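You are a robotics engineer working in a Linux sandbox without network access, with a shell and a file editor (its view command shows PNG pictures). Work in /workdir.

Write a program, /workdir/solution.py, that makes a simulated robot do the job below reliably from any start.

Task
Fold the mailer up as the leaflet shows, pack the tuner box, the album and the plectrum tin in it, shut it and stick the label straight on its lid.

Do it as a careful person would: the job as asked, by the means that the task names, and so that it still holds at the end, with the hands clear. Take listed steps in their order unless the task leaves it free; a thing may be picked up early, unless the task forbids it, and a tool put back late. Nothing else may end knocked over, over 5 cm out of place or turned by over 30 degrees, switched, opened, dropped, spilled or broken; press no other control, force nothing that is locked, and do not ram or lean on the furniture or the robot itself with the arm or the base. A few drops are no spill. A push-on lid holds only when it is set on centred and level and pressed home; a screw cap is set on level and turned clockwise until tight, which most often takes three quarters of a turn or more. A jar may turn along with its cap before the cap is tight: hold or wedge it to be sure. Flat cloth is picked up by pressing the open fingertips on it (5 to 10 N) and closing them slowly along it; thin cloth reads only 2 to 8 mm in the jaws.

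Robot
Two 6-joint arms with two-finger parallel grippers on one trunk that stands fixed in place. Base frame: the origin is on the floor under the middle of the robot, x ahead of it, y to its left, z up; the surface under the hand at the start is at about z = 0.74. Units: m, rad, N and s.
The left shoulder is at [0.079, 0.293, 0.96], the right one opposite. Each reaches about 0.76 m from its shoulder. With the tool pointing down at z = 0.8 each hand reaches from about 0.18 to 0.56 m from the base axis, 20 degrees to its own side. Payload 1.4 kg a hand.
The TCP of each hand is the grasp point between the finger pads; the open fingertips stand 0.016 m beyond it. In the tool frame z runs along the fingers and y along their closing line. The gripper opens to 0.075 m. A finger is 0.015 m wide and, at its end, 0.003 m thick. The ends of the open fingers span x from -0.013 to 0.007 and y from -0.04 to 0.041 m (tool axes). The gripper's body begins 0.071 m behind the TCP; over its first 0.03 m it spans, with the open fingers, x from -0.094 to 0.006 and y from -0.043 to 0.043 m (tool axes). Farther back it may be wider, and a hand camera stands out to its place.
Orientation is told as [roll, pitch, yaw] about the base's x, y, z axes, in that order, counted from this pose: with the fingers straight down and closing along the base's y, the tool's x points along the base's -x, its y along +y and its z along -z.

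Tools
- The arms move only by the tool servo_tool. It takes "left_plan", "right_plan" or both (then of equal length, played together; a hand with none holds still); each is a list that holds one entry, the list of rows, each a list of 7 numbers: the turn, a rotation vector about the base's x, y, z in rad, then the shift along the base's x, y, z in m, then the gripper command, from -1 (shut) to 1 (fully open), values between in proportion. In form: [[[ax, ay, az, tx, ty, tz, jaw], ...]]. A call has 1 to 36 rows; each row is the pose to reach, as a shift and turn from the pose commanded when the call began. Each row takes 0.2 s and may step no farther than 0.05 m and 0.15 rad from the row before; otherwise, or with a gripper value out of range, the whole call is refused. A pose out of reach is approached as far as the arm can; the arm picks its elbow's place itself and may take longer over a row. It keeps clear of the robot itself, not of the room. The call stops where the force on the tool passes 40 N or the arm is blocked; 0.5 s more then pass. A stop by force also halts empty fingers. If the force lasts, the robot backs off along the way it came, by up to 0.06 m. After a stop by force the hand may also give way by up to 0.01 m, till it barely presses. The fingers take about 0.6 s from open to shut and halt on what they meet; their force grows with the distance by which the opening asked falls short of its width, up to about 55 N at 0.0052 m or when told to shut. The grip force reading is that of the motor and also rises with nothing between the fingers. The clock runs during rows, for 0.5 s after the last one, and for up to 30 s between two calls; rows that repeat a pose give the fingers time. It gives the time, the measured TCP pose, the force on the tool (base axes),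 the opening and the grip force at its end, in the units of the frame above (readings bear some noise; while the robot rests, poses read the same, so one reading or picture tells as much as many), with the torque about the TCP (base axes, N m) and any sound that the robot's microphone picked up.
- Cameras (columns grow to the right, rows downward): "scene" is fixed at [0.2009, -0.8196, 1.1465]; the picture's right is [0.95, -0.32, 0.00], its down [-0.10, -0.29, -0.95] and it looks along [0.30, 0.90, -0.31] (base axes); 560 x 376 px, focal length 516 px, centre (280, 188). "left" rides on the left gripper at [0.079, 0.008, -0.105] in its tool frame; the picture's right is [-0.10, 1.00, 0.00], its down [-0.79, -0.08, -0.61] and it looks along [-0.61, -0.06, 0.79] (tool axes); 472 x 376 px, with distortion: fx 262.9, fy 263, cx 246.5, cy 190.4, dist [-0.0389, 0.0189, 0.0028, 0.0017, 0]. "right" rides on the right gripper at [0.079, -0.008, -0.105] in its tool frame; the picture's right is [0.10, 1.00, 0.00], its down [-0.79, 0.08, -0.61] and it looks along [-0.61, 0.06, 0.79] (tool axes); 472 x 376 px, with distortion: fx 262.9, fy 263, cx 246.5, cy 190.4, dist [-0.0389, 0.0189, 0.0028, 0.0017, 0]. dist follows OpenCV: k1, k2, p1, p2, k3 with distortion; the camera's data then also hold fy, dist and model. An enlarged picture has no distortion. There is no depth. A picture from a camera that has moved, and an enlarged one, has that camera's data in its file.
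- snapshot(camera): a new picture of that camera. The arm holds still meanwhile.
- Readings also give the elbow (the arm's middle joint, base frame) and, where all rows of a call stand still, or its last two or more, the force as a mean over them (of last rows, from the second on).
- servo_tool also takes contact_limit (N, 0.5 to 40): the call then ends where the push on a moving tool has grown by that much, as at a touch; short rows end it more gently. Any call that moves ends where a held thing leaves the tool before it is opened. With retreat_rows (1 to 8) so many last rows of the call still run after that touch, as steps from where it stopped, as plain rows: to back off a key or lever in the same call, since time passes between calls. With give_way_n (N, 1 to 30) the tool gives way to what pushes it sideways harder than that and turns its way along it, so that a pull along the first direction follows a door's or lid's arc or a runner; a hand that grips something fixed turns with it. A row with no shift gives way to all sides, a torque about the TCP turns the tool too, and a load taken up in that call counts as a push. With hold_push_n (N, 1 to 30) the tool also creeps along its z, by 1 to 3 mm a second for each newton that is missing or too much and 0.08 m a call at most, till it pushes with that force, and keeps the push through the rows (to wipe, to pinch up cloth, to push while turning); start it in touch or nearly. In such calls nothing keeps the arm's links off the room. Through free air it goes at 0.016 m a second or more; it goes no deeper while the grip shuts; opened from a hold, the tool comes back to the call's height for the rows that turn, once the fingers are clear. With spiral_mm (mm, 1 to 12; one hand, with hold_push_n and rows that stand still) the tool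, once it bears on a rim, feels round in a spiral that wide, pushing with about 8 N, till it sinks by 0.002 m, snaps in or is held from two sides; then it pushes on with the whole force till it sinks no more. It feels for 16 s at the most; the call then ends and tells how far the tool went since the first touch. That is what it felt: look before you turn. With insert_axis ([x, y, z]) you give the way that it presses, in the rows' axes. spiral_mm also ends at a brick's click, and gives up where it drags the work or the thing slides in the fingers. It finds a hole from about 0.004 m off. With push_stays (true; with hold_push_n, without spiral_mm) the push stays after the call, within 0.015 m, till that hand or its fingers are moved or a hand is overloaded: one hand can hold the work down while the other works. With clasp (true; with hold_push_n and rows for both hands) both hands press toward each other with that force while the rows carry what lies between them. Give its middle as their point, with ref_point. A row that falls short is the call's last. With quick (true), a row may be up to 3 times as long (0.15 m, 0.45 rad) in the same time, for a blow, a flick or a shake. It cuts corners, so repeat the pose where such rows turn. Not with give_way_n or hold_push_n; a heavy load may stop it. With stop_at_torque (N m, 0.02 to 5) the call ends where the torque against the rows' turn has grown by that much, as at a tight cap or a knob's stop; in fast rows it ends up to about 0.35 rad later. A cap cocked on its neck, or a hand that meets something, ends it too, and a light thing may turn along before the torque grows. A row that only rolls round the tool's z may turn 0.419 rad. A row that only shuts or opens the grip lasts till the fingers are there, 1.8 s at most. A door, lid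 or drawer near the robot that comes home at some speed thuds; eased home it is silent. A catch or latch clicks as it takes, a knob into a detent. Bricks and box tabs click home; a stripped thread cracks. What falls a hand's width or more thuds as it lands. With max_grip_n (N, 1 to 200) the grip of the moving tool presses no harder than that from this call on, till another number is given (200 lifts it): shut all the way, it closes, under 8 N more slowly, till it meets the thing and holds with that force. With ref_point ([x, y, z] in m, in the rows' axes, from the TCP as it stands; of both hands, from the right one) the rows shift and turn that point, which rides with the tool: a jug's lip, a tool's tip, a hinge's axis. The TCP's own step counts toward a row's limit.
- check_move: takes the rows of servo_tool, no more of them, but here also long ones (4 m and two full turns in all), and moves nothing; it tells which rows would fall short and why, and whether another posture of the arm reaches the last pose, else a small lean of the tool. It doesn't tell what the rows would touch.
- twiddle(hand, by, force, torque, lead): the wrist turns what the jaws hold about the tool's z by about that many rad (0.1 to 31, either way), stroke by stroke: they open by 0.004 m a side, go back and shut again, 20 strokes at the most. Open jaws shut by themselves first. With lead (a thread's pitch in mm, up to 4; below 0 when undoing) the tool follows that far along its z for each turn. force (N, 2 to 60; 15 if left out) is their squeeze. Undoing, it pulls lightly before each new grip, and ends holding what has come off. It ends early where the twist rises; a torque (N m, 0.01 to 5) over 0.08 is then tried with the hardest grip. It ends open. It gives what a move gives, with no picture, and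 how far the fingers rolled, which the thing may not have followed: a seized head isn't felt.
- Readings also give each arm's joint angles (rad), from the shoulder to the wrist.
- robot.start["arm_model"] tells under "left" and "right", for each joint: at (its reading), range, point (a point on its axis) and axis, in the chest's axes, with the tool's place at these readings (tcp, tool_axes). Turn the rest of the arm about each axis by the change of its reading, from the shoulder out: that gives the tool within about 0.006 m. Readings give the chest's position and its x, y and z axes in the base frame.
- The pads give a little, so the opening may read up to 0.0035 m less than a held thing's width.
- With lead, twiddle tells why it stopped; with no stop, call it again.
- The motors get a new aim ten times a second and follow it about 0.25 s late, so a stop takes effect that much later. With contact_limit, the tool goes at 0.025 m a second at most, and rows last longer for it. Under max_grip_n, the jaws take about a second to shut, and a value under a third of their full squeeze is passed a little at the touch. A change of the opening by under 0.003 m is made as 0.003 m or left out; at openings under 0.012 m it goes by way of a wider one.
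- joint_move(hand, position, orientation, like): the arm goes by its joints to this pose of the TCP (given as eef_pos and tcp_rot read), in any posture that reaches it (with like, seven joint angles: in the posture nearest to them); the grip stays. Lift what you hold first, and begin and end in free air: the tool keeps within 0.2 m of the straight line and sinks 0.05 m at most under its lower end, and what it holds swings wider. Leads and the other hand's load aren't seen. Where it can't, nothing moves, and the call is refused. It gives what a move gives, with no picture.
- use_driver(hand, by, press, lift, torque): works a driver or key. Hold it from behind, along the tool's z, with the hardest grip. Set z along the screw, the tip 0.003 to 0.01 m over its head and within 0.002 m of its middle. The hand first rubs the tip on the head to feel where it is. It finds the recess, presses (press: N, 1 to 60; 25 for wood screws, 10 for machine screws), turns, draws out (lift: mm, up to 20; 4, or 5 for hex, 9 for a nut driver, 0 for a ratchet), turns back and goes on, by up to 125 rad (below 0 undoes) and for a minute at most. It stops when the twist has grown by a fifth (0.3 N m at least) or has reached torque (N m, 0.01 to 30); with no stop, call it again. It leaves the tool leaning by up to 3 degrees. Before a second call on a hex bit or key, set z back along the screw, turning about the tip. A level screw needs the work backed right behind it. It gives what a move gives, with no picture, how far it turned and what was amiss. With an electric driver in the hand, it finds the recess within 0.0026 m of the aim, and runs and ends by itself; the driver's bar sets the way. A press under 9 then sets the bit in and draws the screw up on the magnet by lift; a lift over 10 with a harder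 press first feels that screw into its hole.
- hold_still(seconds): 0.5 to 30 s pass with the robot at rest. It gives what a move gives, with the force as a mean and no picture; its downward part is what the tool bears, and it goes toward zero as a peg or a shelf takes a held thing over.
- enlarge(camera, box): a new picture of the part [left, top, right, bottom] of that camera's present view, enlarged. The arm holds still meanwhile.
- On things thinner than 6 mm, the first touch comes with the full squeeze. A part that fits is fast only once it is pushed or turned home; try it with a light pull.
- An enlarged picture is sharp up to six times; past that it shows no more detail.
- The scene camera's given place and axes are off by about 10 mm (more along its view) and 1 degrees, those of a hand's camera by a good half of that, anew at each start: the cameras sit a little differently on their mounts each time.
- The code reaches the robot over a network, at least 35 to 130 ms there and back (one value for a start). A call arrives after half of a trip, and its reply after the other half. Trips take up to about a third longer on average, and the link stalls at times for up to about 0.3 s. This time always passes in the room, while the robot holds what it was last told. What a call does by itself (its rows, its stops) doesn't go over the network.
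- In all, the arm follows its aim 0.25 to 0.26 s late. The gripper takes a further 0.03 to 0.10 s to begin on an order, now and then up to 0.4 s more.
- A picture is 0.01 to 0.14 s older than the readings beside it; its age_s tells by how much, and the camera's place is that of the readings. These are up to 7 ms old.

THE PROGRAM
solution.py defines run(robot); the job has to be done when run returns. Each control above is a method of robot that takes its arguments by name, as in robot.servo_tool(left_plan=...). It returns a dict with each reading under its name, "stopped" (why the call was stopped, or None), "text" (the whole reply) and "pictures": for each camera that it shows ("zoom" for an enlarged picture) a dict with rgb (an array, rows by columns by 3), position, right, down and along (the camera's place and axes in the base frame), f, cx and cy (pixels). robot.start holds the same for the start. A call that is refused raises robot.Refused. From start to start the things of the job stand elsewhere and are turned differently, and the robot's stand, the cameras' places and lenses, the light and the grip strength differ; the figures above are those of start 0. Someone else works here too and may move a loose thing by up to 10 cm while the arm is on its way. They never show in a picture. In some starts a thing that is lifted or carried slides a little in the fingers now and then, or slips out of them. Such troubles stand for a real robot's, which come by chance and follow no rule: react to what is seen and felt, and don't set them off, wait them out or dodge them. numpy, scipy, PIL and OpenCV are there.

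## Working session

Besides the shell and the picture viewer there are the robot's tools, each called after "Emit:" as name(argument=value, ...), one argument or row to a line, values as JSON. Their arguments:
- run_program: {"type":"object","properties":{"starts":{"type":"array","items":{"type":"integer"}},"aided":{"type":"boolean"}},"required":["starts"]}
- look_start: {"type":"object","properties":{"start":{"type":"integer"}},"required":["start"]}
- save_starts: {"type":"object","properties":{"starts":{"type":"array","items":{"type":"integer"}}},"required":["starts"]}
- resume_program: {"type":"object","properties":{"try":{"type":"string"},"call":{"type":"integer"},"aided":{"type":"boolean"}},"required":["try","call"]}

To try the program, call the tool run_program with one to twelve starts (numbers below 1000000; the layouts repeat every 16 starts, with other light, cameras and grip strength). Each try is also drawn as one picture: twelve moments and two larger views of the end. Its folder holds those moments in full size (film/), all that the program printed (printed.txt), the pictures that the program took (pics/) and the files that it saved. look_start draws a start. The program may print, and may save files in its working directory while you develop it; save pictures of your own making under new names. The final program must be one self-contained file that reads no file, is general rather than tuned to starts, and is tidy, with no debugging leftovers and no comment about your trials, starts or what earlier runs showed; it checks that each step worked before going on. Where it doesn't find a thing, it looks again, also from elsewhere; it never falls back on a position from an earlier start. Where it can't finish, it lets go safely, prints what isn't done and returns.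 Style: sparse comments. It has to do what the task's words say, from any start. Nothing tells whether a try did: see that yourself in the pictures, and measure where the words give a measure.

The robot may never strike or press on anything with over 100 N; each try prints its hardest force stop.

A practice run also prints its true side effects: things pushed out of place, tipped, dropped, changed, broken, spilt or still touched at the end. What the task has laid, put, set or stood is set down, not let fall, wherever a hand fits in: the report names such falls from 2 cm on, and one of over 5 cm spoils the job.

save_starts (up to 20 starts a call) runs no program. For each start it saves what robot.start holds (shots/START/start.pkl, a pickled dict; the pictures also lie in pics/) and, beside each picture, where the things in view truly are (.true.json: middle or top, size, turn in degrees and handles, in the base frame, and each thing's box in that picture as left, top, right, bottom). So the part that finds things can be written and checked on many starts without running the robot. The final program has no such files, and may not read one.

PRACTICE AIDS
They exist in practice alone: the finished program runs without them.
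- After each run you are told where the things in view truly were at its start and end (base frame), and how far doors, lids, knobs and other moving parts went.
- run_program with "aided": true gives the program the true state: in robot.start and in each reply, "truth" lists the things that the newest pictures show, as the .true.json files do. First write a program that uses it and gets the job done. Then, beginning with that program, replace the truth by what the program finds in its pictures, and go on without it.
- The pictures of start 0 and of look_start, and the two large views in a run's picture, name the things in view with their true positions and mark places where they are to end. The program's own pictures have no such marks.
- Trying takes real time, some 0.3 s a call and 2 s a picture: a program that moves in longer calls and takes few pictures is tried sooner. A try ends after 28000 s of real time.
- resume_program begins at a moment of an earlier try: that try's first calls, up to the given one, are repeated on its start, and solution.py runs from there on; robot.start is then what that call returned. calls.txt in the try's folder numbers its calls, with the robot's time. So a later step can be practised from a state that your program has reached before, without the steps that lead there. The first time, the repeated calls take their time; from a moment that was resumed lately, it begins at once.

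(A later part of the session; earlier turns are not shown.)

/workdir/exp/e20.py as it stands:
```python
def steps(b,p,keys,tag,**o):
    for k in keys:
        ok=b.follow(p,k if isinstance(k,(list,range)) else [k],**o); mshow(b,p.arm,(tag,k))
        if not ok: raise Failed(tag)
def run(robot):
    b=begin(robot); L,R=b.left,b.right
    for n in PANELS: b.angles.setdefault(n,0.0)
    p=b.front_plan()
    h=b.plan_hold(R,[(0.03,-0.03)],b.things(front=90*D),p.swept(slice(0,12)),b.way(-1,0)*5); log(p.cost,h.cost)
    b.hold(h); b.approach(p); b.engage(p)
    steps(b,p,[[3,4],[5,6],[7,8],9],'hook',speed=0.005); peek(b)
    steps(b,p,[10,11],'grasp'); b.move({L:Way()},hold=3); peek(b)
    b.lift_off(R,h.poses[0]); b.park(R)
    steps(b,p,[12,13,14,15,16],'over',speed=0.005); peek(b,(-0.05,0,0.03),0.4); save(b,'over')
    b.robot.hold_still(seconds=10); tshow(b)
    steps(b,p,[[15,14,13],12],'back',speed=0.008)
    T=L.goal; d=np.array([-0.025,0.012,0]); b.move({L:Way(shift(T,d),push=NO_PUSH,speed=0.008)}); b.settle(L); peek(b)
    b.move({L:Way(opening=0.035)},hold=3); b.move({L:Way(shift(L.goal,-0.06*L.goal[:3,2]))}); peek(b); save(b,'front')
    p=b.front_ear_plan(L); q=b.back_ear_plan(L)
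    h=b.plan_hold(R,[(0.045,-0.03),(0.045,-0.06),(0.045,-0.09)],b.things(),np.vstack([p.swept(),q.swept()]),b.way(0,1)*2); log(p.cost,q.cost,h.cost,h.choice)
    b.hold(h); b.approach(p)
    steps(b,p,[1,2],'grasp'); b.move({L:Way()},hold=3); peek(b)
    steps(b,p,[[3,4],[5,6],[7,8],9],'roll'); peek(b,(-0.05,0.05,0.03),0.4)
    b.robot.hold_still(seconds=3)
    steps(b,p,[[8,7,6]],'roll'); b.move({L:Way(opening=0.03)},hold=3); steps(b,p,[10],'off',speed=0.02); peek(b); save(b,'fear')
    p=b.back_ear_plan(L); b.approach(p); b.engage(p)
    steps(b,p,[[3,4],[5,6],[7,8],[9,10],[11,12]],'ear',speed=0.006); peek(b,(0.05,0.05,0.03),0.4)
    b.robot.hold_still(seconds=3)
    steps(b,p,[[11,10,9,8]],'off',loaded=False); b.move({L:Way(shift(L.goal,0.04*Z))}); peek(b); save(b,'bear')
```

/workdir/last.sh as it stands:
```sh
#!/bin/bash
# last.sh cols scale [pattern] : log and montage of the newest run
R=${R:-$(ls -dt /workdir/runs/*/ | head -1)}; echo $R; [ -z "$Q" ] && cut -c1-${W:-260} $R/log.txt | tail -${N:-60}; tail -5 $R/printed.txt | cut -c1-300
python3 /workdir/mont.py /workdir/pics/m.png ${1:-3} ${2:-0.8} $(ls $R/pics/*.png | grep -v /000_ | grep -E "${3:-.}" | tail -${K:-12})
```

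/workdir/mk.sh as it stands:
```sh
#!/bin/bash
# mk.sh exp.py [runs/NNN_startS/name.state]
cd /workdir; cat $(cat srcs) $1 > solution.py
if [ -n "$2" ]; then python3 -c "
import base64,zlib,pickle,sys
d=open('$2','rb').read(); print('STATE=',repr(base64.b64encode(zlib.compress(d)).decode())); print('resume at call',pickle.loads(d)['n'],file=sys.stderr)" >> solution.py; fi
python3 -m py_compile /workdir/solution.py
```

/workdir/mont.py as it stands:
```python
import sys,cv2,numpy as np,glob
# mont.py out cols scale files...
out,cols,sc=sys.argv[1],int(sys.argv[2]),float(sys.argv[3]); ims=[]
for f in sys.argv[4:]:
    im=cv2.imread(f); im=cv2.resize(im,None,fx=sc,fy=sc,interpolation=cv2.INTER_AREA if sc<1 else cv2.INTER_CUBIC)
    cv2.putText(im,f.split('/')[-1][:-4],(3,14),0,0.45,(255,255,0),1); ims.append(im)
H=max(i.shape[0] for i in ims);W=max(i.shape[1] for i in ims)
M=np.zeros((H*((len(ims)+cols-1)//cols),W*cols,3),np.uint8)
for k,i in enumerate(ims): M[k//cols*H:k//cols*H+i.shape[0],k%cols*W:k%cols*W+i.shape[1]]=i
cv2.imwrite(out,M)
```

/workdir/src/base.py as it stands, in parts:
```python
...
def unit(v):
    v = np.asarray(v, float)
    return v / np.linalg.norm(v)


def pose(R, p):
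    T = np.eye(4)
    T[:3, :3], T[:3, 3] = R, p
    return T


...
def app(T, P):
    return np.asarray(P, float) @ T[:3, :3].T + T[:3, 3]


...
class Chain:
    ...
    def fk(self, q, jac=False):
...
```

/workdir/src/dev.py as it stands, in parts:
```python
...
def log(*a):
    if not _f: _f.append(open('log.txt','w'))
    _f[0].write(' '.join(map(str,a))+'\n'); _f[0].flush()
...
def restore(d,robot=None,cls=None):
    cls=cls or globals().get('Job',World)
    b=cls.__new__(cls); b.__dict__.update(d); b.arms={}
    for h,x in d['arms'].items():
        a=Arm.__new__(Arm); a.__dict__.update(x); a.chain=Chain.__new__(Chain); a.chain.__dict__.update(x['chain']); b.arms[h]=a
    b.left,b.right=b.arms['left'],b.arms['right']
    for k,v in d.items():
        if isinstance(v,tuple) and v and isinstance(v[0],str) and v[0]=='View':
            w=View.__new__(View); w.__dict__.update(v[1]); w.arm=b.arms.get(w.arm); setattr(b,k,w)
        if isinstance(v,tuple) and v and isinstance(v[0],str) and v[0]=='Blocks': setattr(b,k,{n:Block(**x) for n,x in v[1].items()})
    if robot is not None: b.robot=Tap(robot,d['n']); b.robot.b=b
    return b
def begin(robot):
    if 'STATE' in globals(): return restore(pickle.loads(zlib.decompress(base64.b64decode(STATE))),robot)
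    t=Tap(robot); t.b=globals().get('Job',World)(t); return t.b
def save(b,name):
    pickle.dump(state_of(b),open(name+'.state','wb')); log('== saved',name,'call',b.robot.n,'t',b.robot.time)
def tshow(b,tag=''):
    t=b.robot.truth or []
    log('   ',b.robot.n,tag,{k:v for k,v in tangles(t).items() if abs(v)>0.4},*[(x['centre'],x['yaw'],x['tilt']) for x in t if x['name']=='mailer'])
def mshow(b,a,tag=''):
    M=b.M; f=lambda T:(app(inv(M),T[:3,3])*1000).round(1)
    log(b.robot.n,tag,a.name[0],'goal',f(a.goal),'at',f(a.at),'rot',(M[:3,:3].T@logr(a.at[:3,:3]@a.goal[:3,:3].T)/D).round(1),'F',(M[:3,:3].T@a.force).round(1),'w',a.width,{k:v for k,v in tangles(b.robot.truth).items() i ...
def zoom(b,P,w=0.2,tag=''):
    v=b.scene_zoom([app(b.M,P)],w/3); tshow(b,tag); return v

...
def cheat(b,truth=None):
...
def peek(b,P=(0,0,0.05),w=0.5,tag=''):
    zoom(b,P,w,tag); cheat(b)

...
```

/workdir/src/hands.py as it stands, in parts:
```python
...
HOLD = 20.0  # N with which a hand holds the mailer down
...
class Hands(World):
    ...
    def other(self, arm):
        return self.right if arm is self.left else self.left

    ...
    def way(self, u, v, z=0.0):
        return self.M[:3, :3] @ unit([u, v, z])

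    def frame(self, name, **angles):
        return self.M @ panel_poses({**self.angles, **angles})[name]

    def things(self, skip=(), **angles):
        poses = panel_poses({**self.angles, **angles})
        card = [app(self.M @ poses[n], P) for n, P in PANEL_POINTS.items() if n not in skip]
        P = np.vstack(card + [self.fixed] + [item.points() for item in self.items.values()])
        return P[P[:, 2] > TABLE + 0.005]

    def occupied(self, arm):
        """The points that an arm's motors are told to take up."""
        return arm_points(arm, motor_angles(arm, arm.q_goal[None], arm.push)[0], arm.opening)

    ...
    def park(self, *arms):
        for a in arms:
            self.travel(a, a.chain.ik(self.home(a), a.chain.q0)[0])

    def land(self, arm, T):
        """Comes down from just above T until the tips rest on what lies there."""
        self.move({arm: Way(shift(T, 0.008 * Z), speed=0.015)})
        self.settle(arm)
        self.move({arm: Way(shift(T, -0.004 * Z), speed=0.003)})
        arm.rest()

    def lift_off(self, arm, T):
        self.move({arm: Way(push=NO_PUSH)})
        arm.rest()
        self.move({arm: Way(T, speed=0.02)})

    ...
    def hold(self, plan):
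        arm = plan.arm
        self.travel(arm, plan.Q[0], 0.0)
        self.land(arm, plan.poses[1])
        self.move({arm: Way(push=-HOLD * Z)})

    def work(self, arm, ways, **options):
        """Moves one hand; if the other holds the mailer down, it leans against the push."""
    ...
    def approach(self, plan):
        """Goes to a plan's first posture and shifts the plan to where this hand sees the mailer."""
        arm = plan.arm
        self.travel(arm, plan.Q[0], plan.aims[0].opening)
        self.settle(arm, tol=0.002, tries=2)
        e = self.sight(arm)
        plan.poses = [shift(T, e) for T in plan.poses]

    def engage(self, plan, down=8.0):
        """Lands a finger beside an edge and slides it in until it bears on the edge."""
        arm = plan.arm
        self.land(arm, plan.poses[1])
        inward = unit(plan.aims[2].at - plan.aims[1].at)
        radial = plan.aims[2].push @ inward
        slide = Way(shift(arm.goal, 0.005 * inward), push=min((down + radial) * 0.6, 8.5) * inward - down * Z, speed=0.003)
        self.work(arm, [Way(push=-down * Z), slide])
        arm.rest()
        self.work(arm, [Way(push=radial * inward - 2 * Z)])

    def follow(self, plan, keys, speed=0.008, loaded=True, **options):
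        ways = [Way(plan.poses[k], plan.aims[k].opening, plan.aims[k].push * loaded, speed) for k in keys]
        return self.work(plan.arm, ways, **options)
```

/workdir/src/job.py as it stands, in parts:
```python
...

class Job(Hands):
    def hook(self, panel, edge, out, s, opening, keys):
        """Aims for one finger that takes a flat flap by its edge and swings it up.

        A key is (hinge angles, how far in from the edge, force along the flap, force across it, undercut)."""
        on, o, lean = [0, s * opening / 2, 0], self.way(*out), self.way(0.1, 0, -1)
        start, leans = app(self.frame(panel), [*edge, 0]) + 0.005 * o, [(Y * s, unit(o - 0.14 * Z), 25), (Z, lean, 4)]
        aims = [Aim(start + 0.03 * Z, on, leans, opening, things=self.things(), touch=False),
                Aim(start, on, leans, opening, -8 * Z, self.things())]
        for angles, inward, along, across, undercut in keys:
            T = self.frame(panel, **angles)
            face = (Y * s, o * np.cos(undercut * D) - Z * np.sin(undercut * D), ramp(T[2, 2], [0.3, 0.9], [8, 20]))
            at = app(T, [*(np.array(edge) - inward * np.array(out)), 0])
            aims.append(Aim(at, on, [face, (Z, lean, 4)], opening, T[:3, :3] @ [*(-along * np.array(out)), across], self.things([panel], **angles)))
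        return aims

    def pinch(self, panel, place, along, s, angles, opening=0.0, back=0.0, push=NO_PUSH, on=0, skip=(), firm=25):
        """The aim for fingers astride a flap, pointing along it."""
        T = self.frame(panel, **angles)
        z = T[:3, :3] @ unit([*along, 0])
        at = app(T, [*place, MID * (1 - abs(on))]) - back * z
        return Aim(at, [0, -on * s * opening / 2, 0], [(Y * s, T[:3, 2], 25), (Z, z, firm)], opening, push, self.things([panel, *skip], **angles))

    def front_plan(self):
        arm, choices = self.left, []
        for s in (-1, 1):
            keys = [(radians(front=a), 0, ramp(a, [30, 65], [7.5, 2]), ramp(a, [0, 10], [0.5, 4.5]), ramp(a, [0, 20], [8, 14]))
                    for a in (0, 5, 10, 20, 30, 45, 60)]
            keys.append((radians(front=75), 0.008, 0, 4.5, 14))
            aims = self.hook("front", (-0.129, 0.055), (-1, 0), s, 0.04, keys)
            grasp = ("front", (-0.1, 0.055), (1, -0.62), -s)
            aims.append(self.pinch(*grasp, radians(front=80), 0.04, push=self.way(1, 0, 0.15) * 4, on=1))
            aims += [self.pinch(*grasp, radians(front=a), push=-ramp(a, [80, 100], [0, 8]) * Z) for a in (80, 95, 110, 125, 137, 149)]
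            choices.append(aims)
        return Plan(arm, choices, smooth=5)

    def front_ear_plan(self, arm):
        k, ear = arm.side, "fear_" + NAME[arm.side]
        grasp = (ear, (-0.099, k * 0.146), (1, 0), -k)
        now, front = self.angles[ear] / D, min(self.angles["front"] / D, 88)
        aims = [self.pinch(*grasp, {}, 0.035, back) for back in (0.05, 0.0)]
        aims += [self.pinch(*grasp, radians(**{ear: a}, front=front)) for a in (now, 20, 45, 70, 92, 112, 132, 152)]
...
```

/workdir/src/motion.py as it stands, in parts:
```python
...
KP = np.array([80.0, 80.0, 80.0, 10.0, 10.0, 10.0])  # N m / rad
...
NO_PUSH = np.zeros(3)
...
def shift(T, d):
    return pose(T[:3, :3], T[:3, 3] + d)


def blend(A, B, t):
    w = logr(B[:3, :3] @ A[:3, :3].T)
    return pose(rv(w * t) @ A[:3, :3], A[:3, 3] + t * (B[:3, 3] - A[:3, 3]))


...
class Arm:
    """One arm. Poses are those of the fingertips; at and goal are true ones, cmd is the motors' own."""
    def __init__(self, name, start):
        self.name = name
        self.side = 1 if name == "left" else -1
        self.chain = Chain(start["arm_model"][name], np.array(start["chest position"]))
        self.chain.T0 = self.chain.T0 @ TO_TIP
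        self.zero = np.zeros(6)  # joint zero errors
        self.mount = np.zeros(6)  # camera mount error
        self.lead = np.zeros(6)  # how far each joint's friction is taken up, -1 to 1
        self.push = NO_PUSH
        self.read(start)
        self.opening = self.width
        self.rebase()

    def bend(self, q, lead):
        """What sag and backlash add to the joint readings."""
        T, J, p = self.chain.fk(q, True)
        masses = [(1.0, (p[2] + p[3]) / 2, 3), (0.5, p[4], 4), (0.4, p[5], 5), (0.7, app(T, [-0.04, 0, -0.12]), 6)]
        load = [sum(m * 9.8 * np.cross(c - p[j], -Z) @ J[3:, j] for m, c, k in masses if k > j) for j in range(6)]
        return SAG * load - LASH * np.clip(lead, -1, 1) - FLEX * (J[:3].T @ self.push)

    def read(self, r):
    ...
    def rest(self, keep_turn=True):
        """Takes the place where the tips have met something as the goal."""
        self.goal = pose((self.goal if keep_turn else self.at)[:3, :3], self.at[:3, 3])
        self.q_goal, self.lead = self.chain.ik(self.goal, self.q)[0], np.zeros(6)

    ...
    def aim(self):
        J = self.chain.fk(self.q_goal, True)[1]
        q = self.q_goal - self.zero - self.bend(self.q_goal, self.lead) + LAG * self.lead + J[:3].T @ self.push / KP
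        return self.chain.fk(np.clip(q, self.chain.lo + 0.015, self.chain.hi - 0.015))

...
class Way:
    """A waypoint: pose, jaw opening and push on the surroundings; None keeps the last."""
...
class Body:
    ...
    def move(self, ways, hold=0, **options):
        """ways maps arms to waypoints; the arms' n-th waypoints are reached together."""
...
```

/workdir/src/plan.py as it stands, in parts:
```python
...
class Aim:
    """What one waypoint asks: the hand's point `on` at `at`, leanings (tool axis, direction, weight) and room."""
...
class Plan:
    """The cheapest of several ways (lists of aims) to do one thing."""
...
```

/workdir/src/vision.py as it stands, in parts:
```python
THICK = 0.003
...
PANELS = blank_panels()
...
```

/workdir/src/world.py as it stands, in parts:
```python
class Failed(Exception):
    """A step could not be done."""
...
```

Emit:
resume_program(
  try="023_start3",
  call=31,
  aided=true,
)

```text
start 3: the program crashed; ended at 144 s after 56 calls; force stops 0; side effects: ml box is still touched; picture: runs/028_start3/film.png
truly, at the start (base frame, m): mailer middle [0.364, -0.008, 0.741], turned -90.0 degrees; tuner box middle [0.432, 0.293, 0.749], turned 22.0 degrees; mailer inside top [0.368, -0.008, 0.743], turned -90.0 degrees; album middle [0.573, 0.24, 0.748], turned 86.0 degrees; plectrum tin middle [0.256, 0.31, 0.748], turned -111.0 degrees; label middle [0.484, -0.266, 0.815], turned -97.0 degrees; mailer front wall middle [0.266, -0.007, 0.741], turned to 0.0 degrees (shut 90.0, open 0.0); mailer right front ear middle [0.266, -0.142, 0.741], turned to -0.0 degrees (shut 90.0, open 0.0); mailer left inner wall middle [0.365, 0.201, 0.741], turned to 0.0 degrees (shut 90.0, open 0.0); mailer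 right outer wall middle [0.362, -0.148, 0.741], turned to 0.0 degrees (shut 90.0, open 0.0); mailer left wall top middle [0.365, 0.167, 0.741], turned to 0.0 degrees (shut 90.0, open 0.0); mailer right wall top middle [0.362, -0.183, 0.741], turned to 0.0 degrees (shut 90.0, open 0.0); mailer left outer wall middle [0.365, 0.132, 0.741], turned to 0.0 degrees (shut 90.0, open 0.0); mailer left front ear middle [0.268, 0.128, 0.741], turned to -0.0 degrees (shut 90.0, open 0.0); mailer right inner wall middle [0.362, -0.217, 0.741], turned to 0.0 degrees (shut 90.0, open 0.0); mailer back wall middle [0.462, -0.009, 0.741], turned to -0.0 degrees (shut 90.0, open 0.0)
truly, at the end (base frame, m): mailer middle [0.36, -0.007, 0.741], turned -90.0 degrees; tuner box middle [0.432, 0.293, 0.749], turned 22.0 degrees; mailer inside top [0.364, -0.007, 0.743], turned -90.0 degrees; album middle [0.573, 0.24, 0.748], turned 86.0 degrees; plectrum tin middle [0.256, 0.31, 0.748], turned -111.0 degrees; label middle [0.484, -0.266, 0.815], turned -97.0 degrees; mailer left front ear middle [0.264, 0.128, 0.742], turned to 0.0 degrees (shut 90.0, open 0.0); mailer right outer wall middle [0.36, -0.147, 0.741], turned to 0.0 degrees (shut 90.0, open 0.0); mailer right back ear middle [0.456, -0.142, 0.741], turned to 0.0 degrees (shut 90.0, open 0.0); mailer back wall middle [0.458, -0.008, 0.741], turned to 0.0 degrees (shut 90.0, open 0.0); mailer left outer wall middle [0.361, 0.133, 0.742], turned to 0.0 degrees (shut 90.0, open 0.0); mailer right wall top middle [0.36, -0.182, 0.742], turned to -0.0 degrees (shut 90.0, open 0.0); mailer left wall top middle [0.361, 0.168, 0.742], turned to -0.0 degrees (shut 90.0, open 0.0); mailer left inner wall middle [0.361, 0.202,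 0.742], turned to -0.0 degrees (shut 90.0, open 0.0); mailer front wall middle [0.263, -0.007, 0.742], turned to 0.1 degrees (shut 90.0, open 0.0); mailer right inner wall middle [0.359, -0.216, 0.742], turned to -0.0 degrees (shut 90.0, open 0.0)
truly, parts that move: mailer front wall turns from 90 (shut) to 0 (open) degrees: 0 at the start, 0 to 0.1 on the way, 0.1 at the end; mailer right front ear turns from 90 (shut) to 0 (open) degrees: -0 at the start, -0 to -0 on the way, 0 at the end; mailer left inner wall turns from 90 (shut) to 0 (open) degrees: 0 at the start, 0 to 0 on the way, -0 at the end; mailer right outer wall turns from 90 (shut) to 0 (open) degrees: 0 at the start, 0 to 0 on the way, 0 at the end; mailer left wall top turns from 90 (shut) to 0 (open) degrees: 0 at the start, 0 to 0 on the way, -0 at the end; mailer right wall top turns from 90 (shut) to 0 (open) degrees: 0 at the start, 0 to 0 on the way, -0 at the end; mailer left outer wall turns from 90 (shut) to 0 (open) degrees: 0 at the start, 0 to 0 on the way, 0 at the end; mailer left front ear turns from 90 (shut) to 0 (open) degrees: -0 at the start, -0 to -0 on the way, 0 at the end
Traceback (most recent call last):
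  File "solution.py", line 1260, in run
    steps(b,p,[1,2],'grasp'); b.move({L:Way()},hold=3); peek(b)
    ~~~~~^^^^^^^^^^^^^^^^^^^
  File "solution.py", line 1242, in steps
    if not ok: raise Failed(tag)
               ^^^^^^^^^^^^^^^^^
<run_path>.Failed: grasp
```

```bash
cd /workdir; N=90 ./last.sh 3 0.9 zoom
```

```text
/workdir/runs/028_start3/
48.137570688053 2.150579258340522
   travel right 11 0.074
   travel left 11 0.017
   sight left 0.81 [-3.2 -2.8  2.3]
49 ('hook', [3, 4]) l goal [-111.8   52.1   16.9] at [-79.   42.9  32.2] rot [-2.  -8.4  0.7] F [ 0.6 -1.1 -0.2] w 0.04 {}
50 ('hook', [5, 6]) l goal [-105.1   52.1   38.4] at [-62.2  39.3  54.4] rot [ -2.2 -10.    1.3] F [ 1.  -3.2 -1.5] w 0.04 {}
51 ('hook', [7, 8]) l goal [-82.7  52.   61.7] at [-53.8  43.5  73.6] rot [-1.4 -6.3  1.2] F [ 1.7 -3.1  0. ] w 0.04 {}
52 ('hook', 9) l goal [-65.7  52.1  60.4] at [-36.6  42.1  75.2] rot [-1.9 -6.3  1.2] F [ 0.9 -2.6 -0.2] w 0.04 {}
    53  {} ([0.363, -0.008, 0.741], -90.0, 0)
54 ('grasp', 10) l goal [-56.2  52.1  40. ] at [-31.1  50.5  49.9] rot [-0.1 -5.6  1.8] F [-0.3 -0.5  0.7] w 0.04 {}
55 ('grasp', 11) l goal [-74.4  52.1  36.8] at [-69.   48.4  41.9] rot [-1.7 -1.2  0.3] F [ 2.4 -0.3 -1.4] w 0.0 {}
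    57  {} ([0.363, -0.008, 0.741], -90.0, 0)
   travel right 11 0.081
61 ('over', 12) l goal [-65.7  52.1  37.1] at [-74.2  66.7  22.9] rot [3.7 1.2 0.3] F [-2.6  1.2  0. ] w 0.0 {}
62 ('over', 13) l goal [-57.2  52.1  35.2] at [-56.3  66.5  15.7] rot [ 3.8 -1.3 -0.2] F [-3.3  0.8  1.3] w 0.0 {}
63 ('over', 14) l goal [-49.4  52.1  31.2] at [-37.9  62.1   5.5] rot [ 2.7 -4.4 -1.5] F [-3.1  0.1  0.4] w 0.0 {}
64 ('over', 15) l goal [-44.1  52.1  26.6] at [-32.7  57.8   3. ] rot [ 1.  -4.6 -1.7] F [-1.8  1.   3.1] w 0.0 {}
65 ('over', 16) l goal [-40.1  52.1  21. ] at [-31.4  57.9   2. ] rot [ 0.4 -3.7 -1.7] F [-2.6 -0.   4.7] w 0.0 {}
    66  {} ([0.364, -0.008, 0.741], -90.0, 0)
== saved over call 66 t 103.4
    67  {} ([0.364, -0.008, 0.741], -90.0, 0)
68 ('back', [15, 14, 13]) l goal [-58.2  52.1  35.2] at [-65.6  71.8  16.8] rot [ 4.6  0.8 -0.3] F [ 2.1  0.1 -0.4] w 0.0 {}
69 ('back', 12) l goal [-66.7  52.1  37.1] at [-81.5  72.1  23.3] rot [4.3 3.5 0.5] F [ 1.7 -1.  -0.5] w 0.0 {}
    74  {} ([0.36, -0.007, 0.741], -90.0, 0)
    77  {} ([0.36, -0.007, 0.741], -90.0, 0)
== saved front call 77 t 124.0
11893.988414356378 9.655118700726469 2.10804135997997 1
   travel right 10 0.075
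   travel left 6 0.012
  !! call 85 left hand out of reach, approached as far as the arm can: row 18 (row 18: the arm would meet the robot's body; short by 0.017 m and 0.105 rad)
   sight left 0.52 [-0.2  1.2 -1.6]
  !! call 87 left hand out of reach, approached as far as the arm can: row 1 (row 1: the arm would meet the robot's body; short by 0.016 m and 0.105 rad)
87 ('grasp', 1) l goal [-101.   122.2   39.8] at [-101.   122.2   39.8] rot [0. 0. 0.] F [-1.6  0.4  1. ] w 0.0349 {}
    ~~~~~^^^^^^^^^^^^^^^^^^^
  File "solution.py", line 1242, in steps
    if not ok: raise Failed(tag)
               ^^^^^^^^^^^^^^^^^
<run_path>.Failed: grasp
```

View /workdir/pics/m.png

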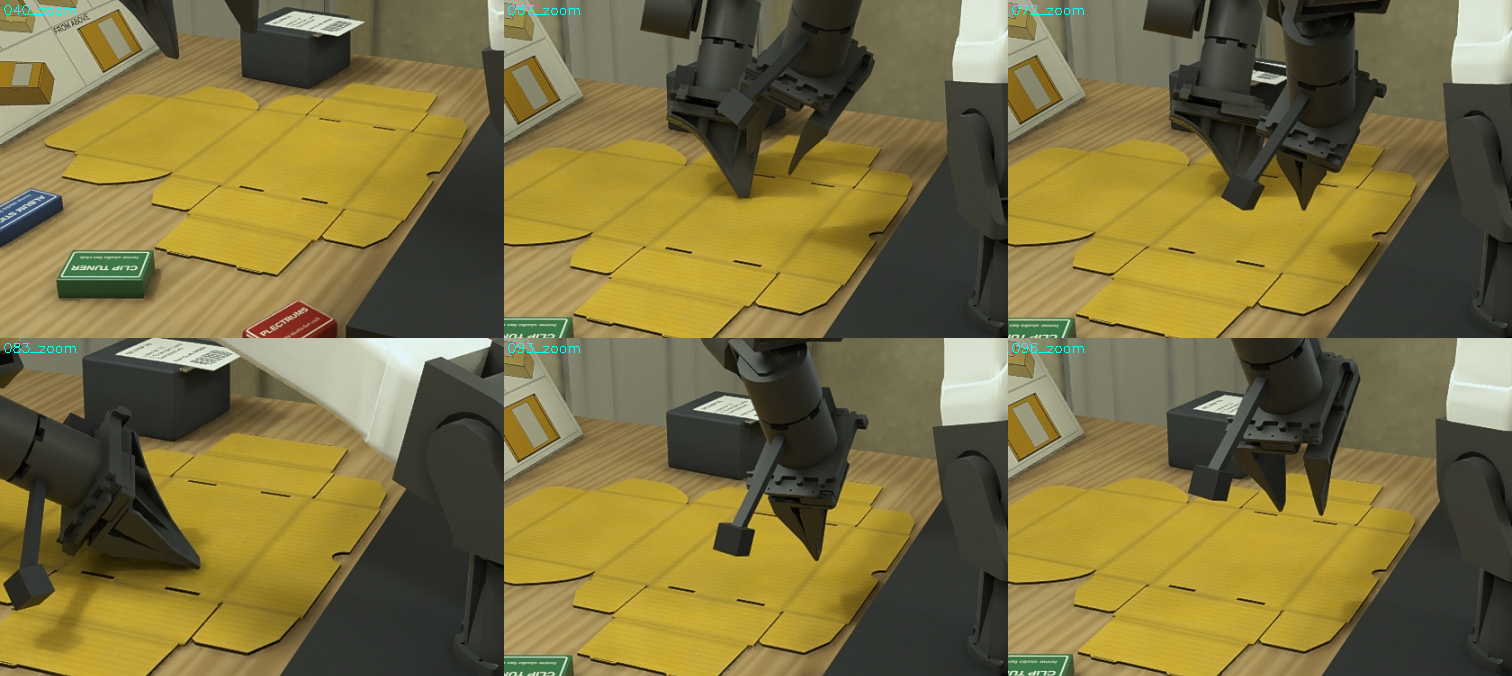

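```bash
cd /workdir && grep " l goal" runs/028_start3/trace.txt | head -14 | cut -c1-200; grep " r goal" runs/028_start3/trace.txt | head -9 | cut -c1-200; grep -h "land\| in \|seen" runs/01[5-8]_start4/log.txt | head -30 | cut -c1-200; ls runs/028_start3/pics
```

```text
39 l goal [-114.1   55.1   32.6] at [-114.8   59.5   30.5] cmd [-108.2   48.1   25.6] push [0. 0. 0.] F [0.7 0.  1.4] w 0.04 q [ 62.8  28.  117.8  32.6  97.2 -27.2] {}
40 l goal [-114.1   55.1   32.6] at [-112.    56.7   30.2] cmd [-103.7   36.2   41.4] push [0. 0. 0.] F [ 2.2 -3.1 -0.5] w 0.04 q [ 62.8  28.  117.8  31.8  97.5 -27.9] {}
41 l goal [-114.1   55.1   32.6] at [-114.5   56.3   32.9] cmd [-117.5   43.4   43.2] push [0. 0. 0.] F [ 1.1 -1.2 -1. ] w 0.04 q [ 63.   27.4 117.9  32.3  97.1 -28. ] {}
43 l goal [-117.1   52.4   12.5] at [-119.1   55.2   11.1] cmd [-113.1   26.8    9.2] push [0. 0. 0.] F [-1.9  3.   0.9] w 0.04 q [ 63.1  31.9 117.1  30.4  96.1 -26.2] {}
44 l goal [-117.1   52.4   12.5] at [-116.8   51.5   11.7] cmd [-101.6   17.9   28.1] push [0. 0. 0.] F [ 0.7  0.2 -2.7] w 0.04 q [ 63.2  31.8 116.8  29.8  96.4 -25.8] {}
45 l goal [-117.1   52.4   12.5] at [-117.8   52.3   12.1] cmd [-106.3   28.9   29.6] push [0. 0. 0.] F [ 0.9 -0.1 -1.6] w 0.04 q [ 63.4  31.8 116.8  30.2  96.6 -26.1] {}
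46 l goal [-117.1   52.4    0.5] at [-119.2   54.7    0.7] cmd [-112.7   46.2   -7.4] push [0. 0. 0.] F [ 0.  -0.5  6.8] w 0.04 q [ 63.5  33.5 117.5  28.2  96.6 -26.5] {}
47 l goal [-114.2   54.7    0.7] at [-118.4   56.5    0.4] cmd [-64.1  33.7  -2. ] push [ 8.5 -0.  -8. ] F [-10.8   2.3   9.6] w 0.0407 q [ 63.   33.7 117.4  28.6  96.1 -27.2] {}
48 l goal [-118.4   56.5    0.4] at [-113.2   57.1    0.9] cmd [-69.2  29.7  13.2] push [ 7.5 -0.  -2. ] F [-3.9 -2.4  3. ] w 0.0403 q [ 62.6  33.8 117.2  28.4  96.9 -27.7] {}
49 l goal [-111.8   52.1   16.9] at [-79.   42.9  32.2] cmd [-52.2  20.8  53.9] push [ 8.2 -0.   3.1] F [ 0.6 -1.1 -0.2] w 0.04 q [ 63.3  26.8 121.3  20.4 105.7 -28.3] {}
50 l goal [-105.1   52.1   38.4] at [-62.2  39.3  54.4] cmd [-47.8  22.9  71.4] push [8.7 0.  0.1] F [ 1.  -3.2 -1.5] w 0.04 q [ 62.2  22.1 123.4  17.2 107.6 -30.6] {}
51 l goal [-82.7  52.   61.7] at [-53.8  43.5  73.6] cmd [-40.3  27.8  91.2] push [ 5.3 -0.  -0.2] F [ 1.7 -3.1  0. ] w 0.04 q [ 56.5  14.7 127.2  15.3  98.  -36.9] {}
52 l goal [-65.7  52.1  60.4] at [-36.6  42.1  75.2] cmd [-21.3  26.6  96.9] push [ 4.3 -0.   1.2] F [ 0.9 -2.6 -0.2] w 0.04 q [ 51.2  12.5 131.1   7.6  90.6 -41.7] {}
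54 l goal [-56.2  52.1  40. ] at [-31.1  50.5  49.9] cmd [-17.   36.1  55.6] push [ 4.  -0.   0.6] F [-0.3 -0.5  0.7] w 0.04 q [ 44.1  14.3 138.4  -5.1  78.7 -45.6] {}
32 r goal [ 27.4 -38.8  50.7] at [ 24.7 -40.4  48.4] cmd [ 45.8 -19.1  49.2] push [0. 0. 0.] F [-3.4 -1.1  0.3] w 0.0 q [ 27.5  35.1 103.8  26.9  65.7   6. ] {}
33 r goal [ 30. -30.  11.] at [ 26.4 -31.2   9.4] cmd [ 52.7 -17.3   4.1] push [0. 0. 0.] F [-2.5 -0.7  0.4] w 0.0 q [ 28.9  42.  102.   22.6  66.7   6. ] {}
34 r goal [ 30. -30.  11.] at [ 33.1 -29.   11.4] cmd [ 60.5 -20.9   6.1] push [0. 0. 0.] F [-1.5 -0.   1.9] w 0.0 q [ 28.8  42.  101.4  22.1  66.8   5.4] {}
35 r goal [ 30. -30.  11.] at [ 34.  -28.5  12.1] cmd [ 50.2 -26.8   4.7] push [0. 0. 0.] F [-2.8 -1.2  0.5] w 0.0 q [ 28.8  42.1 100.9  22.5  66.8   5.1] {}
36 r goal [ 30. -30.  11.] at [ 27.2 -32.5   8.5] cmd [ 34.  -36.1  -4.9] push [0. 0. 0.] F [0.6 0.4 0.4] w 0.0 q [ 28.8  42.2 101.8  22.9  66.7   5.1] {}
37 r goal [ 30. -30.  -1.] at [ 28.8 -32.3   4.3] cmd [ 42.4 -31.3 -17.1] push [0. 0. 0.] F [-0.6 -0.5  5.2] w 0.0 q [ 28.8  42.8 101.9  21.9  67.    5.1] {}
38 r goal [ 28.8 -32.3   4.3] at [ 32.1 -30.4   7.5] cmd [  9.2 -76.5 -55.1] push [  0.   0. -20.] F [ 2.1  0.8 19.5] w 0.0 q [ 28.8  42.4 101.6  21.7  66.9   4.8] {}
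47 r goal [ 28.8 -32.3   4.3] at [ 29.1 -29.2   7.2] cmd [-48.6 -87.  -54.6] push [ -6.4   0.  -20. ] F [ 5.4  2.3 20.8] w 0.0 q [ 29.   42.4 101.8  21.8  66.6   5. ] {}
48 r goal [ 28.8 -32.3   4.3] at [ 28.7 -29.3   7.1] cmd [-41.9 -85.7 -55.2] push [ -5.6   0.  -20. ] F [ 6.5  1.3 21.1] w 0.0 q [ 29.1  42.4 101.8  21.9  66.7   5. ] {}
    seen 0.87 [-108.   -54.6   16.6] at [-111.1  -57.6   18.5] rot [-1.6  0.1  0.3]
41 land r goal [-117.4  -65.8    2.3] at [-117.4  -65.8    2.3] rot [-0.6  0.3  0.3] F [-2.2  0.7  4.3] w 0.0448 {}
42 in r goal [-112.4  -65.8    2.3] at [-103.9  -68.6    2.6] rot [-1.1 -1.6  0.6] F [-10.8  -2.1   7.9] w 0.0451 {}
    seen 0.82 [-106.3  -62.5    1.1] at [-103.9  -68.6    2.6] rot [-1.4  0.7 -0.1]
    seen 0.81 [-107.5  -56.8   17.2] at [-111.   -58.9   19. ] rot [-1.6  0.2 -0. ]
41 land r goal [-118.5  -65.2    2.3] at [-118.5  -65.2    2.3] rot [-0.5  0.5  0.3] F [-0.7  0.4  4.2] w 0.0451 {}
42 in r goal [-113.5  -65.2    2.3] at [-106.2  -67.6    2.4] rot [-1.  -1.5  0.5] F [-10.7  -1.5   9.5] w 0.0454 {}
    seen 0.83 [-106.   -62.5    0.9] at [-106.2  -67.6    2.4] rot [-1.7  1.1  0.5]
== saved in call 43 t 67.3
  !! call 45 stopped: stopped in row 9 (left hand): the force on the tool passed its limit at 40 N (the readings are from after the stop); the commanded pose is now the mea
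040_zoom.json
040_zoom.png
054_left.json
054_left.png
067_zoom.json
067_zoom.png
072_zoom.json
072_zoom.png
083_zoom.json
083_zoom.png
093_zoom.json
093_zoom.png
096_zoom.json
096_zoom.png
107_left.json
107_left.png
```

```bash
cd /workdir && python3 - <<'E'
p='/workdir/src/hands.py'; s=open(p).read()
old=s[s.index("    def engage"):s.index("    def follow")]
new='''    def engage(self, plan):
        """Lands a finger beside an edge and slides it in until it bears on the edge."""
        arm, inward = plan.arm, unit(plan.aims[2].at - plan.aims[1].at)
        self.land(arm, plan.poses[1])
        force = max(plan.aims[2].push @ inward, 5.5)
        for _ in range(4):
            before = arm.at[:3, 3]
            self.work(arm, [Way(push=0.4 * force * inward - 4.5 * Z), Way(shift(arm.goal, 0.004 * inward), push=force * inward - 4 * Z, speed=0.002)])
            beyond = (arm.at[:3, 3] - plan.poses[2][:3, 3]) @ inward
            mshow(self, arm, ('in', round(beyond * 1000, 1)))
            if beyond > 0.008:
                return False
            if (arm.at[:3, 3] - before) @ inward < 0.0015 and beyond > -0.005:
                break
            arm.rest()
        plan.poses = [shift(T, beyond * inward) for T in plan.poses]
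        return True

    def stray(self, arm):
        return arm.at[:3, 3] - arm.goal[:3, 3]

    def catch(self, plan):
        """Gets a flat flap onto a finger."""
        arm, inward = plan.arm, unit(plan.aims[2].at - plan.aims[1].at)
        poses = plan.poses
        for _ in range(3):
            plan.poses = poses
            self.approach(plan)
            if self.engage(plan):
                lift = [Way(shift(plan.poses[k], 0.003 * inward), push=plan.aims[k].push, speed=0.003) for k in (2, 3, 4)]
                self.work(arm, lift)
                mshow(self, arm, 'lift')
                if self.stray(arm) @ inward < 0.008:
                    return
            self.lift_off(arm, shift(arm.at, 0.02 * Z))
        raise Failed("a flap could not be lifted")

'''
s=s.replace(old,new); open(p,'w').write(s)
p='/workdir/exp/e20.py'; s=open(p).read()
s=s.replace("b.hold(h); b.approach(p); b.engage(p)\n    steps(b,p,[[3,4],[5,6],[7,8],9],'hook',speed=0.005); peek(b)","b.hold(h); save(b,'held'); b.catch(p)\n    steps(b,p,[[5,6],[7,8],9],'hook',speed=0.005); peek(b); assert b.angles['front']>0.8")
s=s.replace("b.approach(p); b.engage(p)\n    steps(b,p,[[3,4],[5,6],[7,8],[9,10],[11,12]]","b.catch(p)\n    steps(b,p,[[5,6],[7,8],[9,10],[11,12]]")
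s=s.replace("save(b,'front')","save(b,'front'); assert b.angles['front']>1")
open(p,'w').write(s)
E
./mk.sh exp/e20.py runs/023_start3/survey.state
```

```text
resume at call 31
```

Emit:
resume_program(
  try="023_start3",
  call=31,
  aided=true,
)

```text
start 3: the program crashed; ended at 97 s after 32 calls; force stops 1, the hardest at 40 N; side effects: none; picture: runs/029_start3/film.png
truly, at the start (base frame, m): mailer middle [0.364, -0.008, 0.741], turned -90.0 degrees; tuner box middle [0.432, 0.293, 0.749], turned 22.0 degrees; mailer inside top [0.368, -0.008, 0.743], turned -90.0 degrees; album middle [0.573, 0.24, 0.748], turned 86.0 degrees; plectrum tin middle [0.256, 0.31, 0.748], turned -111.0 degrees; label middle [0.484, -0.266, 0.815], turned -97.0 degrees; mailer front wall middle [0.266, -0.007, 0.741], turned to 0.0 degrees (shut 90.0, open 0.0); mailer right front ear middle [0.266, -0.142, 0.741], turned to -0.0 degrees (shut 90.0, open 0.0); mailer left inner wall middle [0.365, 0.201, 0.741], turned to 0.0 degrees (shut 90.0, open 0.0); mailer right outer wall middle [0.362, -0.148, 0.741], turned to 0.0 degrees (shut 90.0, open 0.0); mailer left wall top middle [0.365, 0.167, 0.741], turned to 0.0 degrees (shut 90.0, open 0.0); mailer right wall top middle [0.362, -0.183, 0.741], turned to 0.0 degrees (shut 90.0, open 0.0); mailer left outer wall middle [0.365, 0.132, 0.741], turned to 0.0 degrees (shut 90.0, open 0.0); mailer left front ear middle [0.268, 0.128, 0.741], turned to -0.0 degrees (shut 90.0, open 0.0); mailer right inner wall middle [0.362, -0.217, 0.741], turned to 0.0 degrees (shut 90.0, open 0.0); mailer back wall middle [0.462, -0.009, 0.741], turned to -0.0 degrees (shut 90.0, open 0.0)
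truly, at the end (base frame, m): mailer middle [0.366, -0.006, 0.742], turned -92.0 degrees; tuner box middle [0.432, 0.293, 0.749], turned 22.0 degrees; mailer inside top [0.37, -0.006, 0.743], turned -92.0 degrees; album middle [0.573, 0.24, 0.748], turned 86.0 degrees; plectrum tin middle [0.256, 0.31, 0.748], turned -111.0 degrees; label middle [0.484, -0.266, 0.815], turned -97.0 degrees; mailer front wall middle [0.268, -0.002, 0.742], turned to 0.1 degrees (shut 90.0, open 0.0); mailer back wall middle [0.464, -0.01, 0.742], turned to 0.0 degrees (shut 90.0, open 0.0); mailer left front ear middle [0.275, 0.132, 0.742], turned to 0.0 degrees (shut 90.0, open 0.0); mailer right outer wall middle [0.36, -0.146, 0.742], turned to 0.2 degrees (shut 90.0, open 0.0); mailer right back ear middle [0.457, -0.145, 0.742], turned to 0.0 degrees (shut 90.0, open 0.0); mailer left outer wall middle [0.371, 0.134, 0.742], turned to 0.2 degrees (shut 90.0, open 0.0); mailer right wall top middle [0.359, -0.181, 0.742], turned to -0.0 degrees (shut 90.0, open 0.0); mailer right front ear middle [0.264, -0.137, 0.742], turned to 0.0 degrees (shut 90.0, open 0.0); mailer left wall top middle [0.373, 0.169, 0.742], turned to -0.1 degrees (shut 90.0, open 0.0); mailer lid middle [0.56, -0.014, 0.742], turned to -0.0 degrees (shut 90.0, open 0.0)
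truly, parts that move: mailer front wall turns from 90 (shut) to 0 (open) degrees: 0 at the start, 0 to 13.4 on the way, 0.1 at the end; mailer right front ear turns from 90 (shut) to 0 (open) degrees: -0 at the start, -0 to -0 on the way, 0 at the end; mailer left inner wall turns from 90 (shut) to 0 (open) degrees: 0 at the start, 0 to 0 on the way, 0 at the end; mailer right outer wall turns from 90 (shut) to 0 (open) degrees: 0 at the start, 0 to 0.2 on the way, 0.2 at the end; mailer left wall top turns from 90 (shut) to 0 (open) degrees: 0 at the start, -0.1 to 0 on the way, -0.1 at the end; mailer right wall top turns from 90 (shut) to 0 (open) degrees: 0 at the start, 0 to 0 on the way, -0 at the end; mailer left outer wall turns from 90 (shut) to 0 (open) degrees: 0 at the start, 0 to 0.2 on the way, 0.2 at the end; mailer left front ear turns from 90 (shut) to 0 (open) degrees: -0 at the start, -0 to -0 on the way, 0 at the end
Traceback (most recent call last):
  File "solution.py", line 1275, in run
    steps(b,p,[[5,6],[7,8],9],'hook',speed=0.005); peek(b); assert b.angles['front']>0.8
    ~~~~~^^^^^^^^^^^^^^^^^^^^^^^^^^^^^^^^^^^^^^^^
  File "solution.py", line 1268, in steps
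    if not ok: raise Failed(tag)
               ^^^^^^^^^^^^^^^^^
<run_path>.Failed: hook
```

```bash
cd /workdir; N=90 ./last.sh 3 0.9 zoom
```

```text
/workdir/runs/029_start3/
48.137570688053 2.150579258340522
   travel right 11 0.074
== saved held call 38 t 64.4
   travel left 11 0.017
   sight left 0.8 [-2.6 -2.1  2.2]
46 ('in', np.float64(0.5)) l goal [-114.8   56.5    0.5] at [-111.2   58.3    0.9] rot [ 0.5 -0.5 -0.1] F [-9.1  2.   3. ] w 0.0407 {}
47 ('in', np.float64(1.2)) l goal [-107.2   58.3    0.9] at [-110.5   58.7    0.2] rot [ 0.5  0.5 -0.3] F [-9.7  1.5  3. ] w 0.0407 {}
48 lift l goal [-107.    52.9   16.8] at [-76.7  46.2  29.8] rot [-1.5 -8.1  1.6] F [ 0.1 -1.1 -1.5] w 0.04 {}
   travel left 5 0.027
   sight left 0.82 [-0.7 -0.7  2.3]
60 ('in', np.float64(0.4)) l goal [-112.6   58.     0.6] at [-109.5   59.4    0.5] rot [ 0.3 -0.5 -0.2] F [-8.3  2.2  4.4] w 0.0403 {}
61 ('in', np.float64(1.1)) l goal [-105.5   59.4    0.5] at [-108.8   59.9    0.1] rot [ 0.2  0.5 -0.1] F [-9.1  0.9  4.4] w 0.0407 {}
62 lift l goal [-105.3   54.3   17. ] at [-104.1   63.8   16.7] rot [1.9 0.1 0.6] F [-6.1 -1.8 -2.7] w 0.0407 {'front': 13.4}
  !! call 63 stopped: stopped in row 3 (right hand): the force on the tool passed its limit at 40 N (the readings are from after the stop); the commanded pose is now the me
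63 ('hook', [5, 6]) l goal [-94.8  55.6  26.9] at [-94.8  55.6  26.9] rot [0. 0. 0.] F [-0.   0.8  0. ] w 0.04 {}
    ~~~~~^^^^^^^^^^^^^^^^^^^^^^^^^^^^^^^^^^^^^^^^
  File "solution.py", line 1268, in steps
    if not ok: raise Failed(tag)
               ^^^^^^^^^^^^^^^^^
<run_path>.Failed: hook
```

View /workdir/pics/m.png

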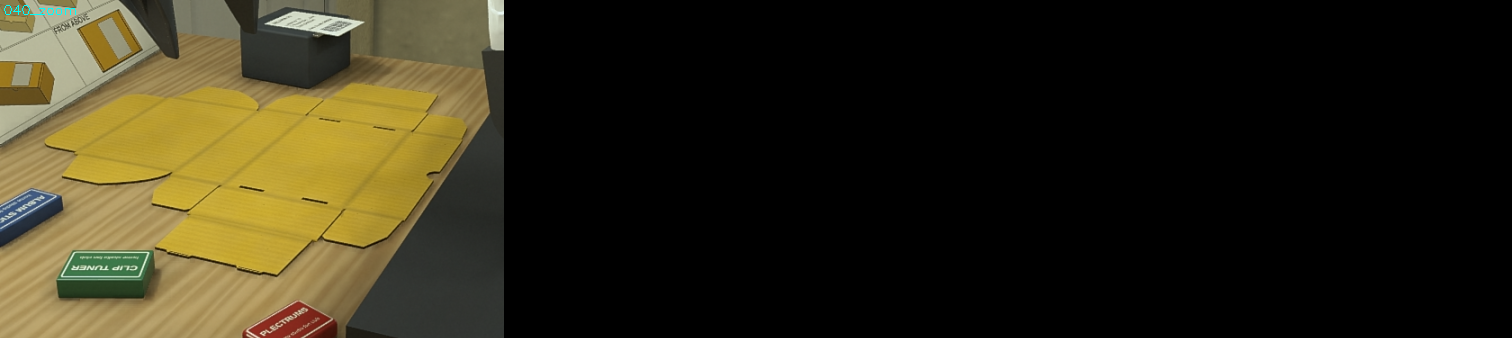

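```bash
cd /workdir && python3 - <<'E'
p='/workdir/src/motion.py'; s=open(p).read()
s=s.replace("        self.push = NO_PUSH\n        self.read(start)","        self.push = NO_PUSH\n        self.lever = np.zeros(3)  # where on the hand the push acts\n        self.read(start)")
s=s.replace("FLEX * (J[:3].T @ self.push)\n","FLEX * self.torques(T, J)\n\n    def torques(self, T, J):\n        return J.T @ np.r_[self.push, np.cross(T[:3, :3] @ self.lever, self.push)]\n")
s=s.replace("        J = self.chain.fk(self.q_goal, True)[1]\n","        T, J, _ = self.chain.fk(self.q_goal, True)\n").replace("+ J[:3].T @ self.push / KP","+ self.torques(T, J) / KP")
open(p,'w').write(s)
p='/workdir/src/dev.py'; s=open(p).read()
s=s.replace("a=Arm.__new__(Arm); a.__dict__","a=Arm.__new__(Arm); a.lever=np.zeros(3); a.__dict__")
s+='''
def steps(b,p,keys,tag,**o):
    for k in keys:
        ok=b.follow(p,k if isinstance(k,(list,range)) else [k],**o); mshow(b,p.arm,(tag,k))
        if not ok: raise Failed(tag)
'''
open(p,'w').write(s)
p='/workdir/src/job.py'; s=open(p).read()
s=s.replace("class Job(Hands):\n",'''class Job(Hands):
    def prise_plan(self, arm, panel, edge, out, roll=42):
        o, choices = self.way(*out), []
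        pivot = app(self.frame(panel), [*edge, THICK]) - 0.069 * o
        for s in (-1, 1):
            def aim(a, up=0.0):
                face = o * np.cos(a * D) + Z * np.sin(a * D)
                leans = [(Y * s, face, 30), (Z, self.way(0.1, 0, -1), 3)]
                return Aim(pivot + up * Z, [0, -s * 0.0375, 0], leans, 0.075, -(HOLD if a else 0) * Z, self.things(),
                           self.occupied(self.other(arm)), touch=not up)
            choices.append([aim(-2.3, 0.03), aim(-2.3), aim(roll / 2), aim(roll)])
        return Plan(arm, choices, smooth=4)

    def prise(self, plan, grip=10):
        """Starts a flat flap: one finger stands beyond its crease, the other is squeezed on its edge and rolled up."""
        arm, far = plan.arm, plan.aims[0].on
        self.approach(plan)
        self.land(arm, plan.poses[1])
        arm.lever = 0.4 * far
        self.move({arm: Way(push=-HOLD * Z)}); mshow(self, arm, 'down')
        self.move({arm: Way(opening=0.0)}, hold=3, max_grip_n=grip); mshow(self, arm, 'shut')
        log('   grip', self.reply[arm.name + "_grip_force"])
        arm.rest()
        on = unit(far) * arm.width / 2
        pivot, inward = app(arm.goal, on), unit(arm.goal[:3, :3] @ far * [1, 1, 0])
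        arm.lever = 1.2 * on
        for k in (2, 3):
            ways = []
            for t in np.linspace(0.25, 1, 4):
                R = blend(plan.poses[k - 1], plan.poses[k], t)[:3, :3]
                ways.append(Way(pose(R, pivot - R @ on), push=2 * (k - 2 + t) * inward - HOLD * Z))
            self.move({arm: ways}); mshow(self, arm, 'roll')
        return arm.width
''')
open(p,'w').write(s)
E
cat > exp/e21.py <<'E'
def run(robot):
    b=begin(robot); L,R=b.left,b.right
    for n in PANELS: b.angles.setdefault(n,0.0)
    for a,panel,edge,out in ((L,'front',(-0.129,0.06),(-1,0)),(L,'bear_l',(0.09,0.167),(0,1)),(L,'inner_l',(0,0.24),(0,1)),(R,'inner_r',(0,-0.24),(0,-1))):
        if a is R: b.park(L)
        p=b.prise_plan(a,panel,edge,out); log(panel,p.cost,np.round(p.costs),(p.Q[-1]/D).round())
        b.prise(p); zoom(b,(*edge,0.03),0.25)
        b.move({a:Way(opening=0.075,push=NO_PUSH)},max_grip_n=200); a.lever=np.zeros(3); a.rest()
        b.move({a:Way(shift(a.goal,0.04*Z))}); cheat(b); tshow(b)
        if panel=='front': save(b,'prised')
    peek(b)
E
./mk.sh exp/e21.py runs/023_start3/survey.state
```

```text
resume at call 31
```

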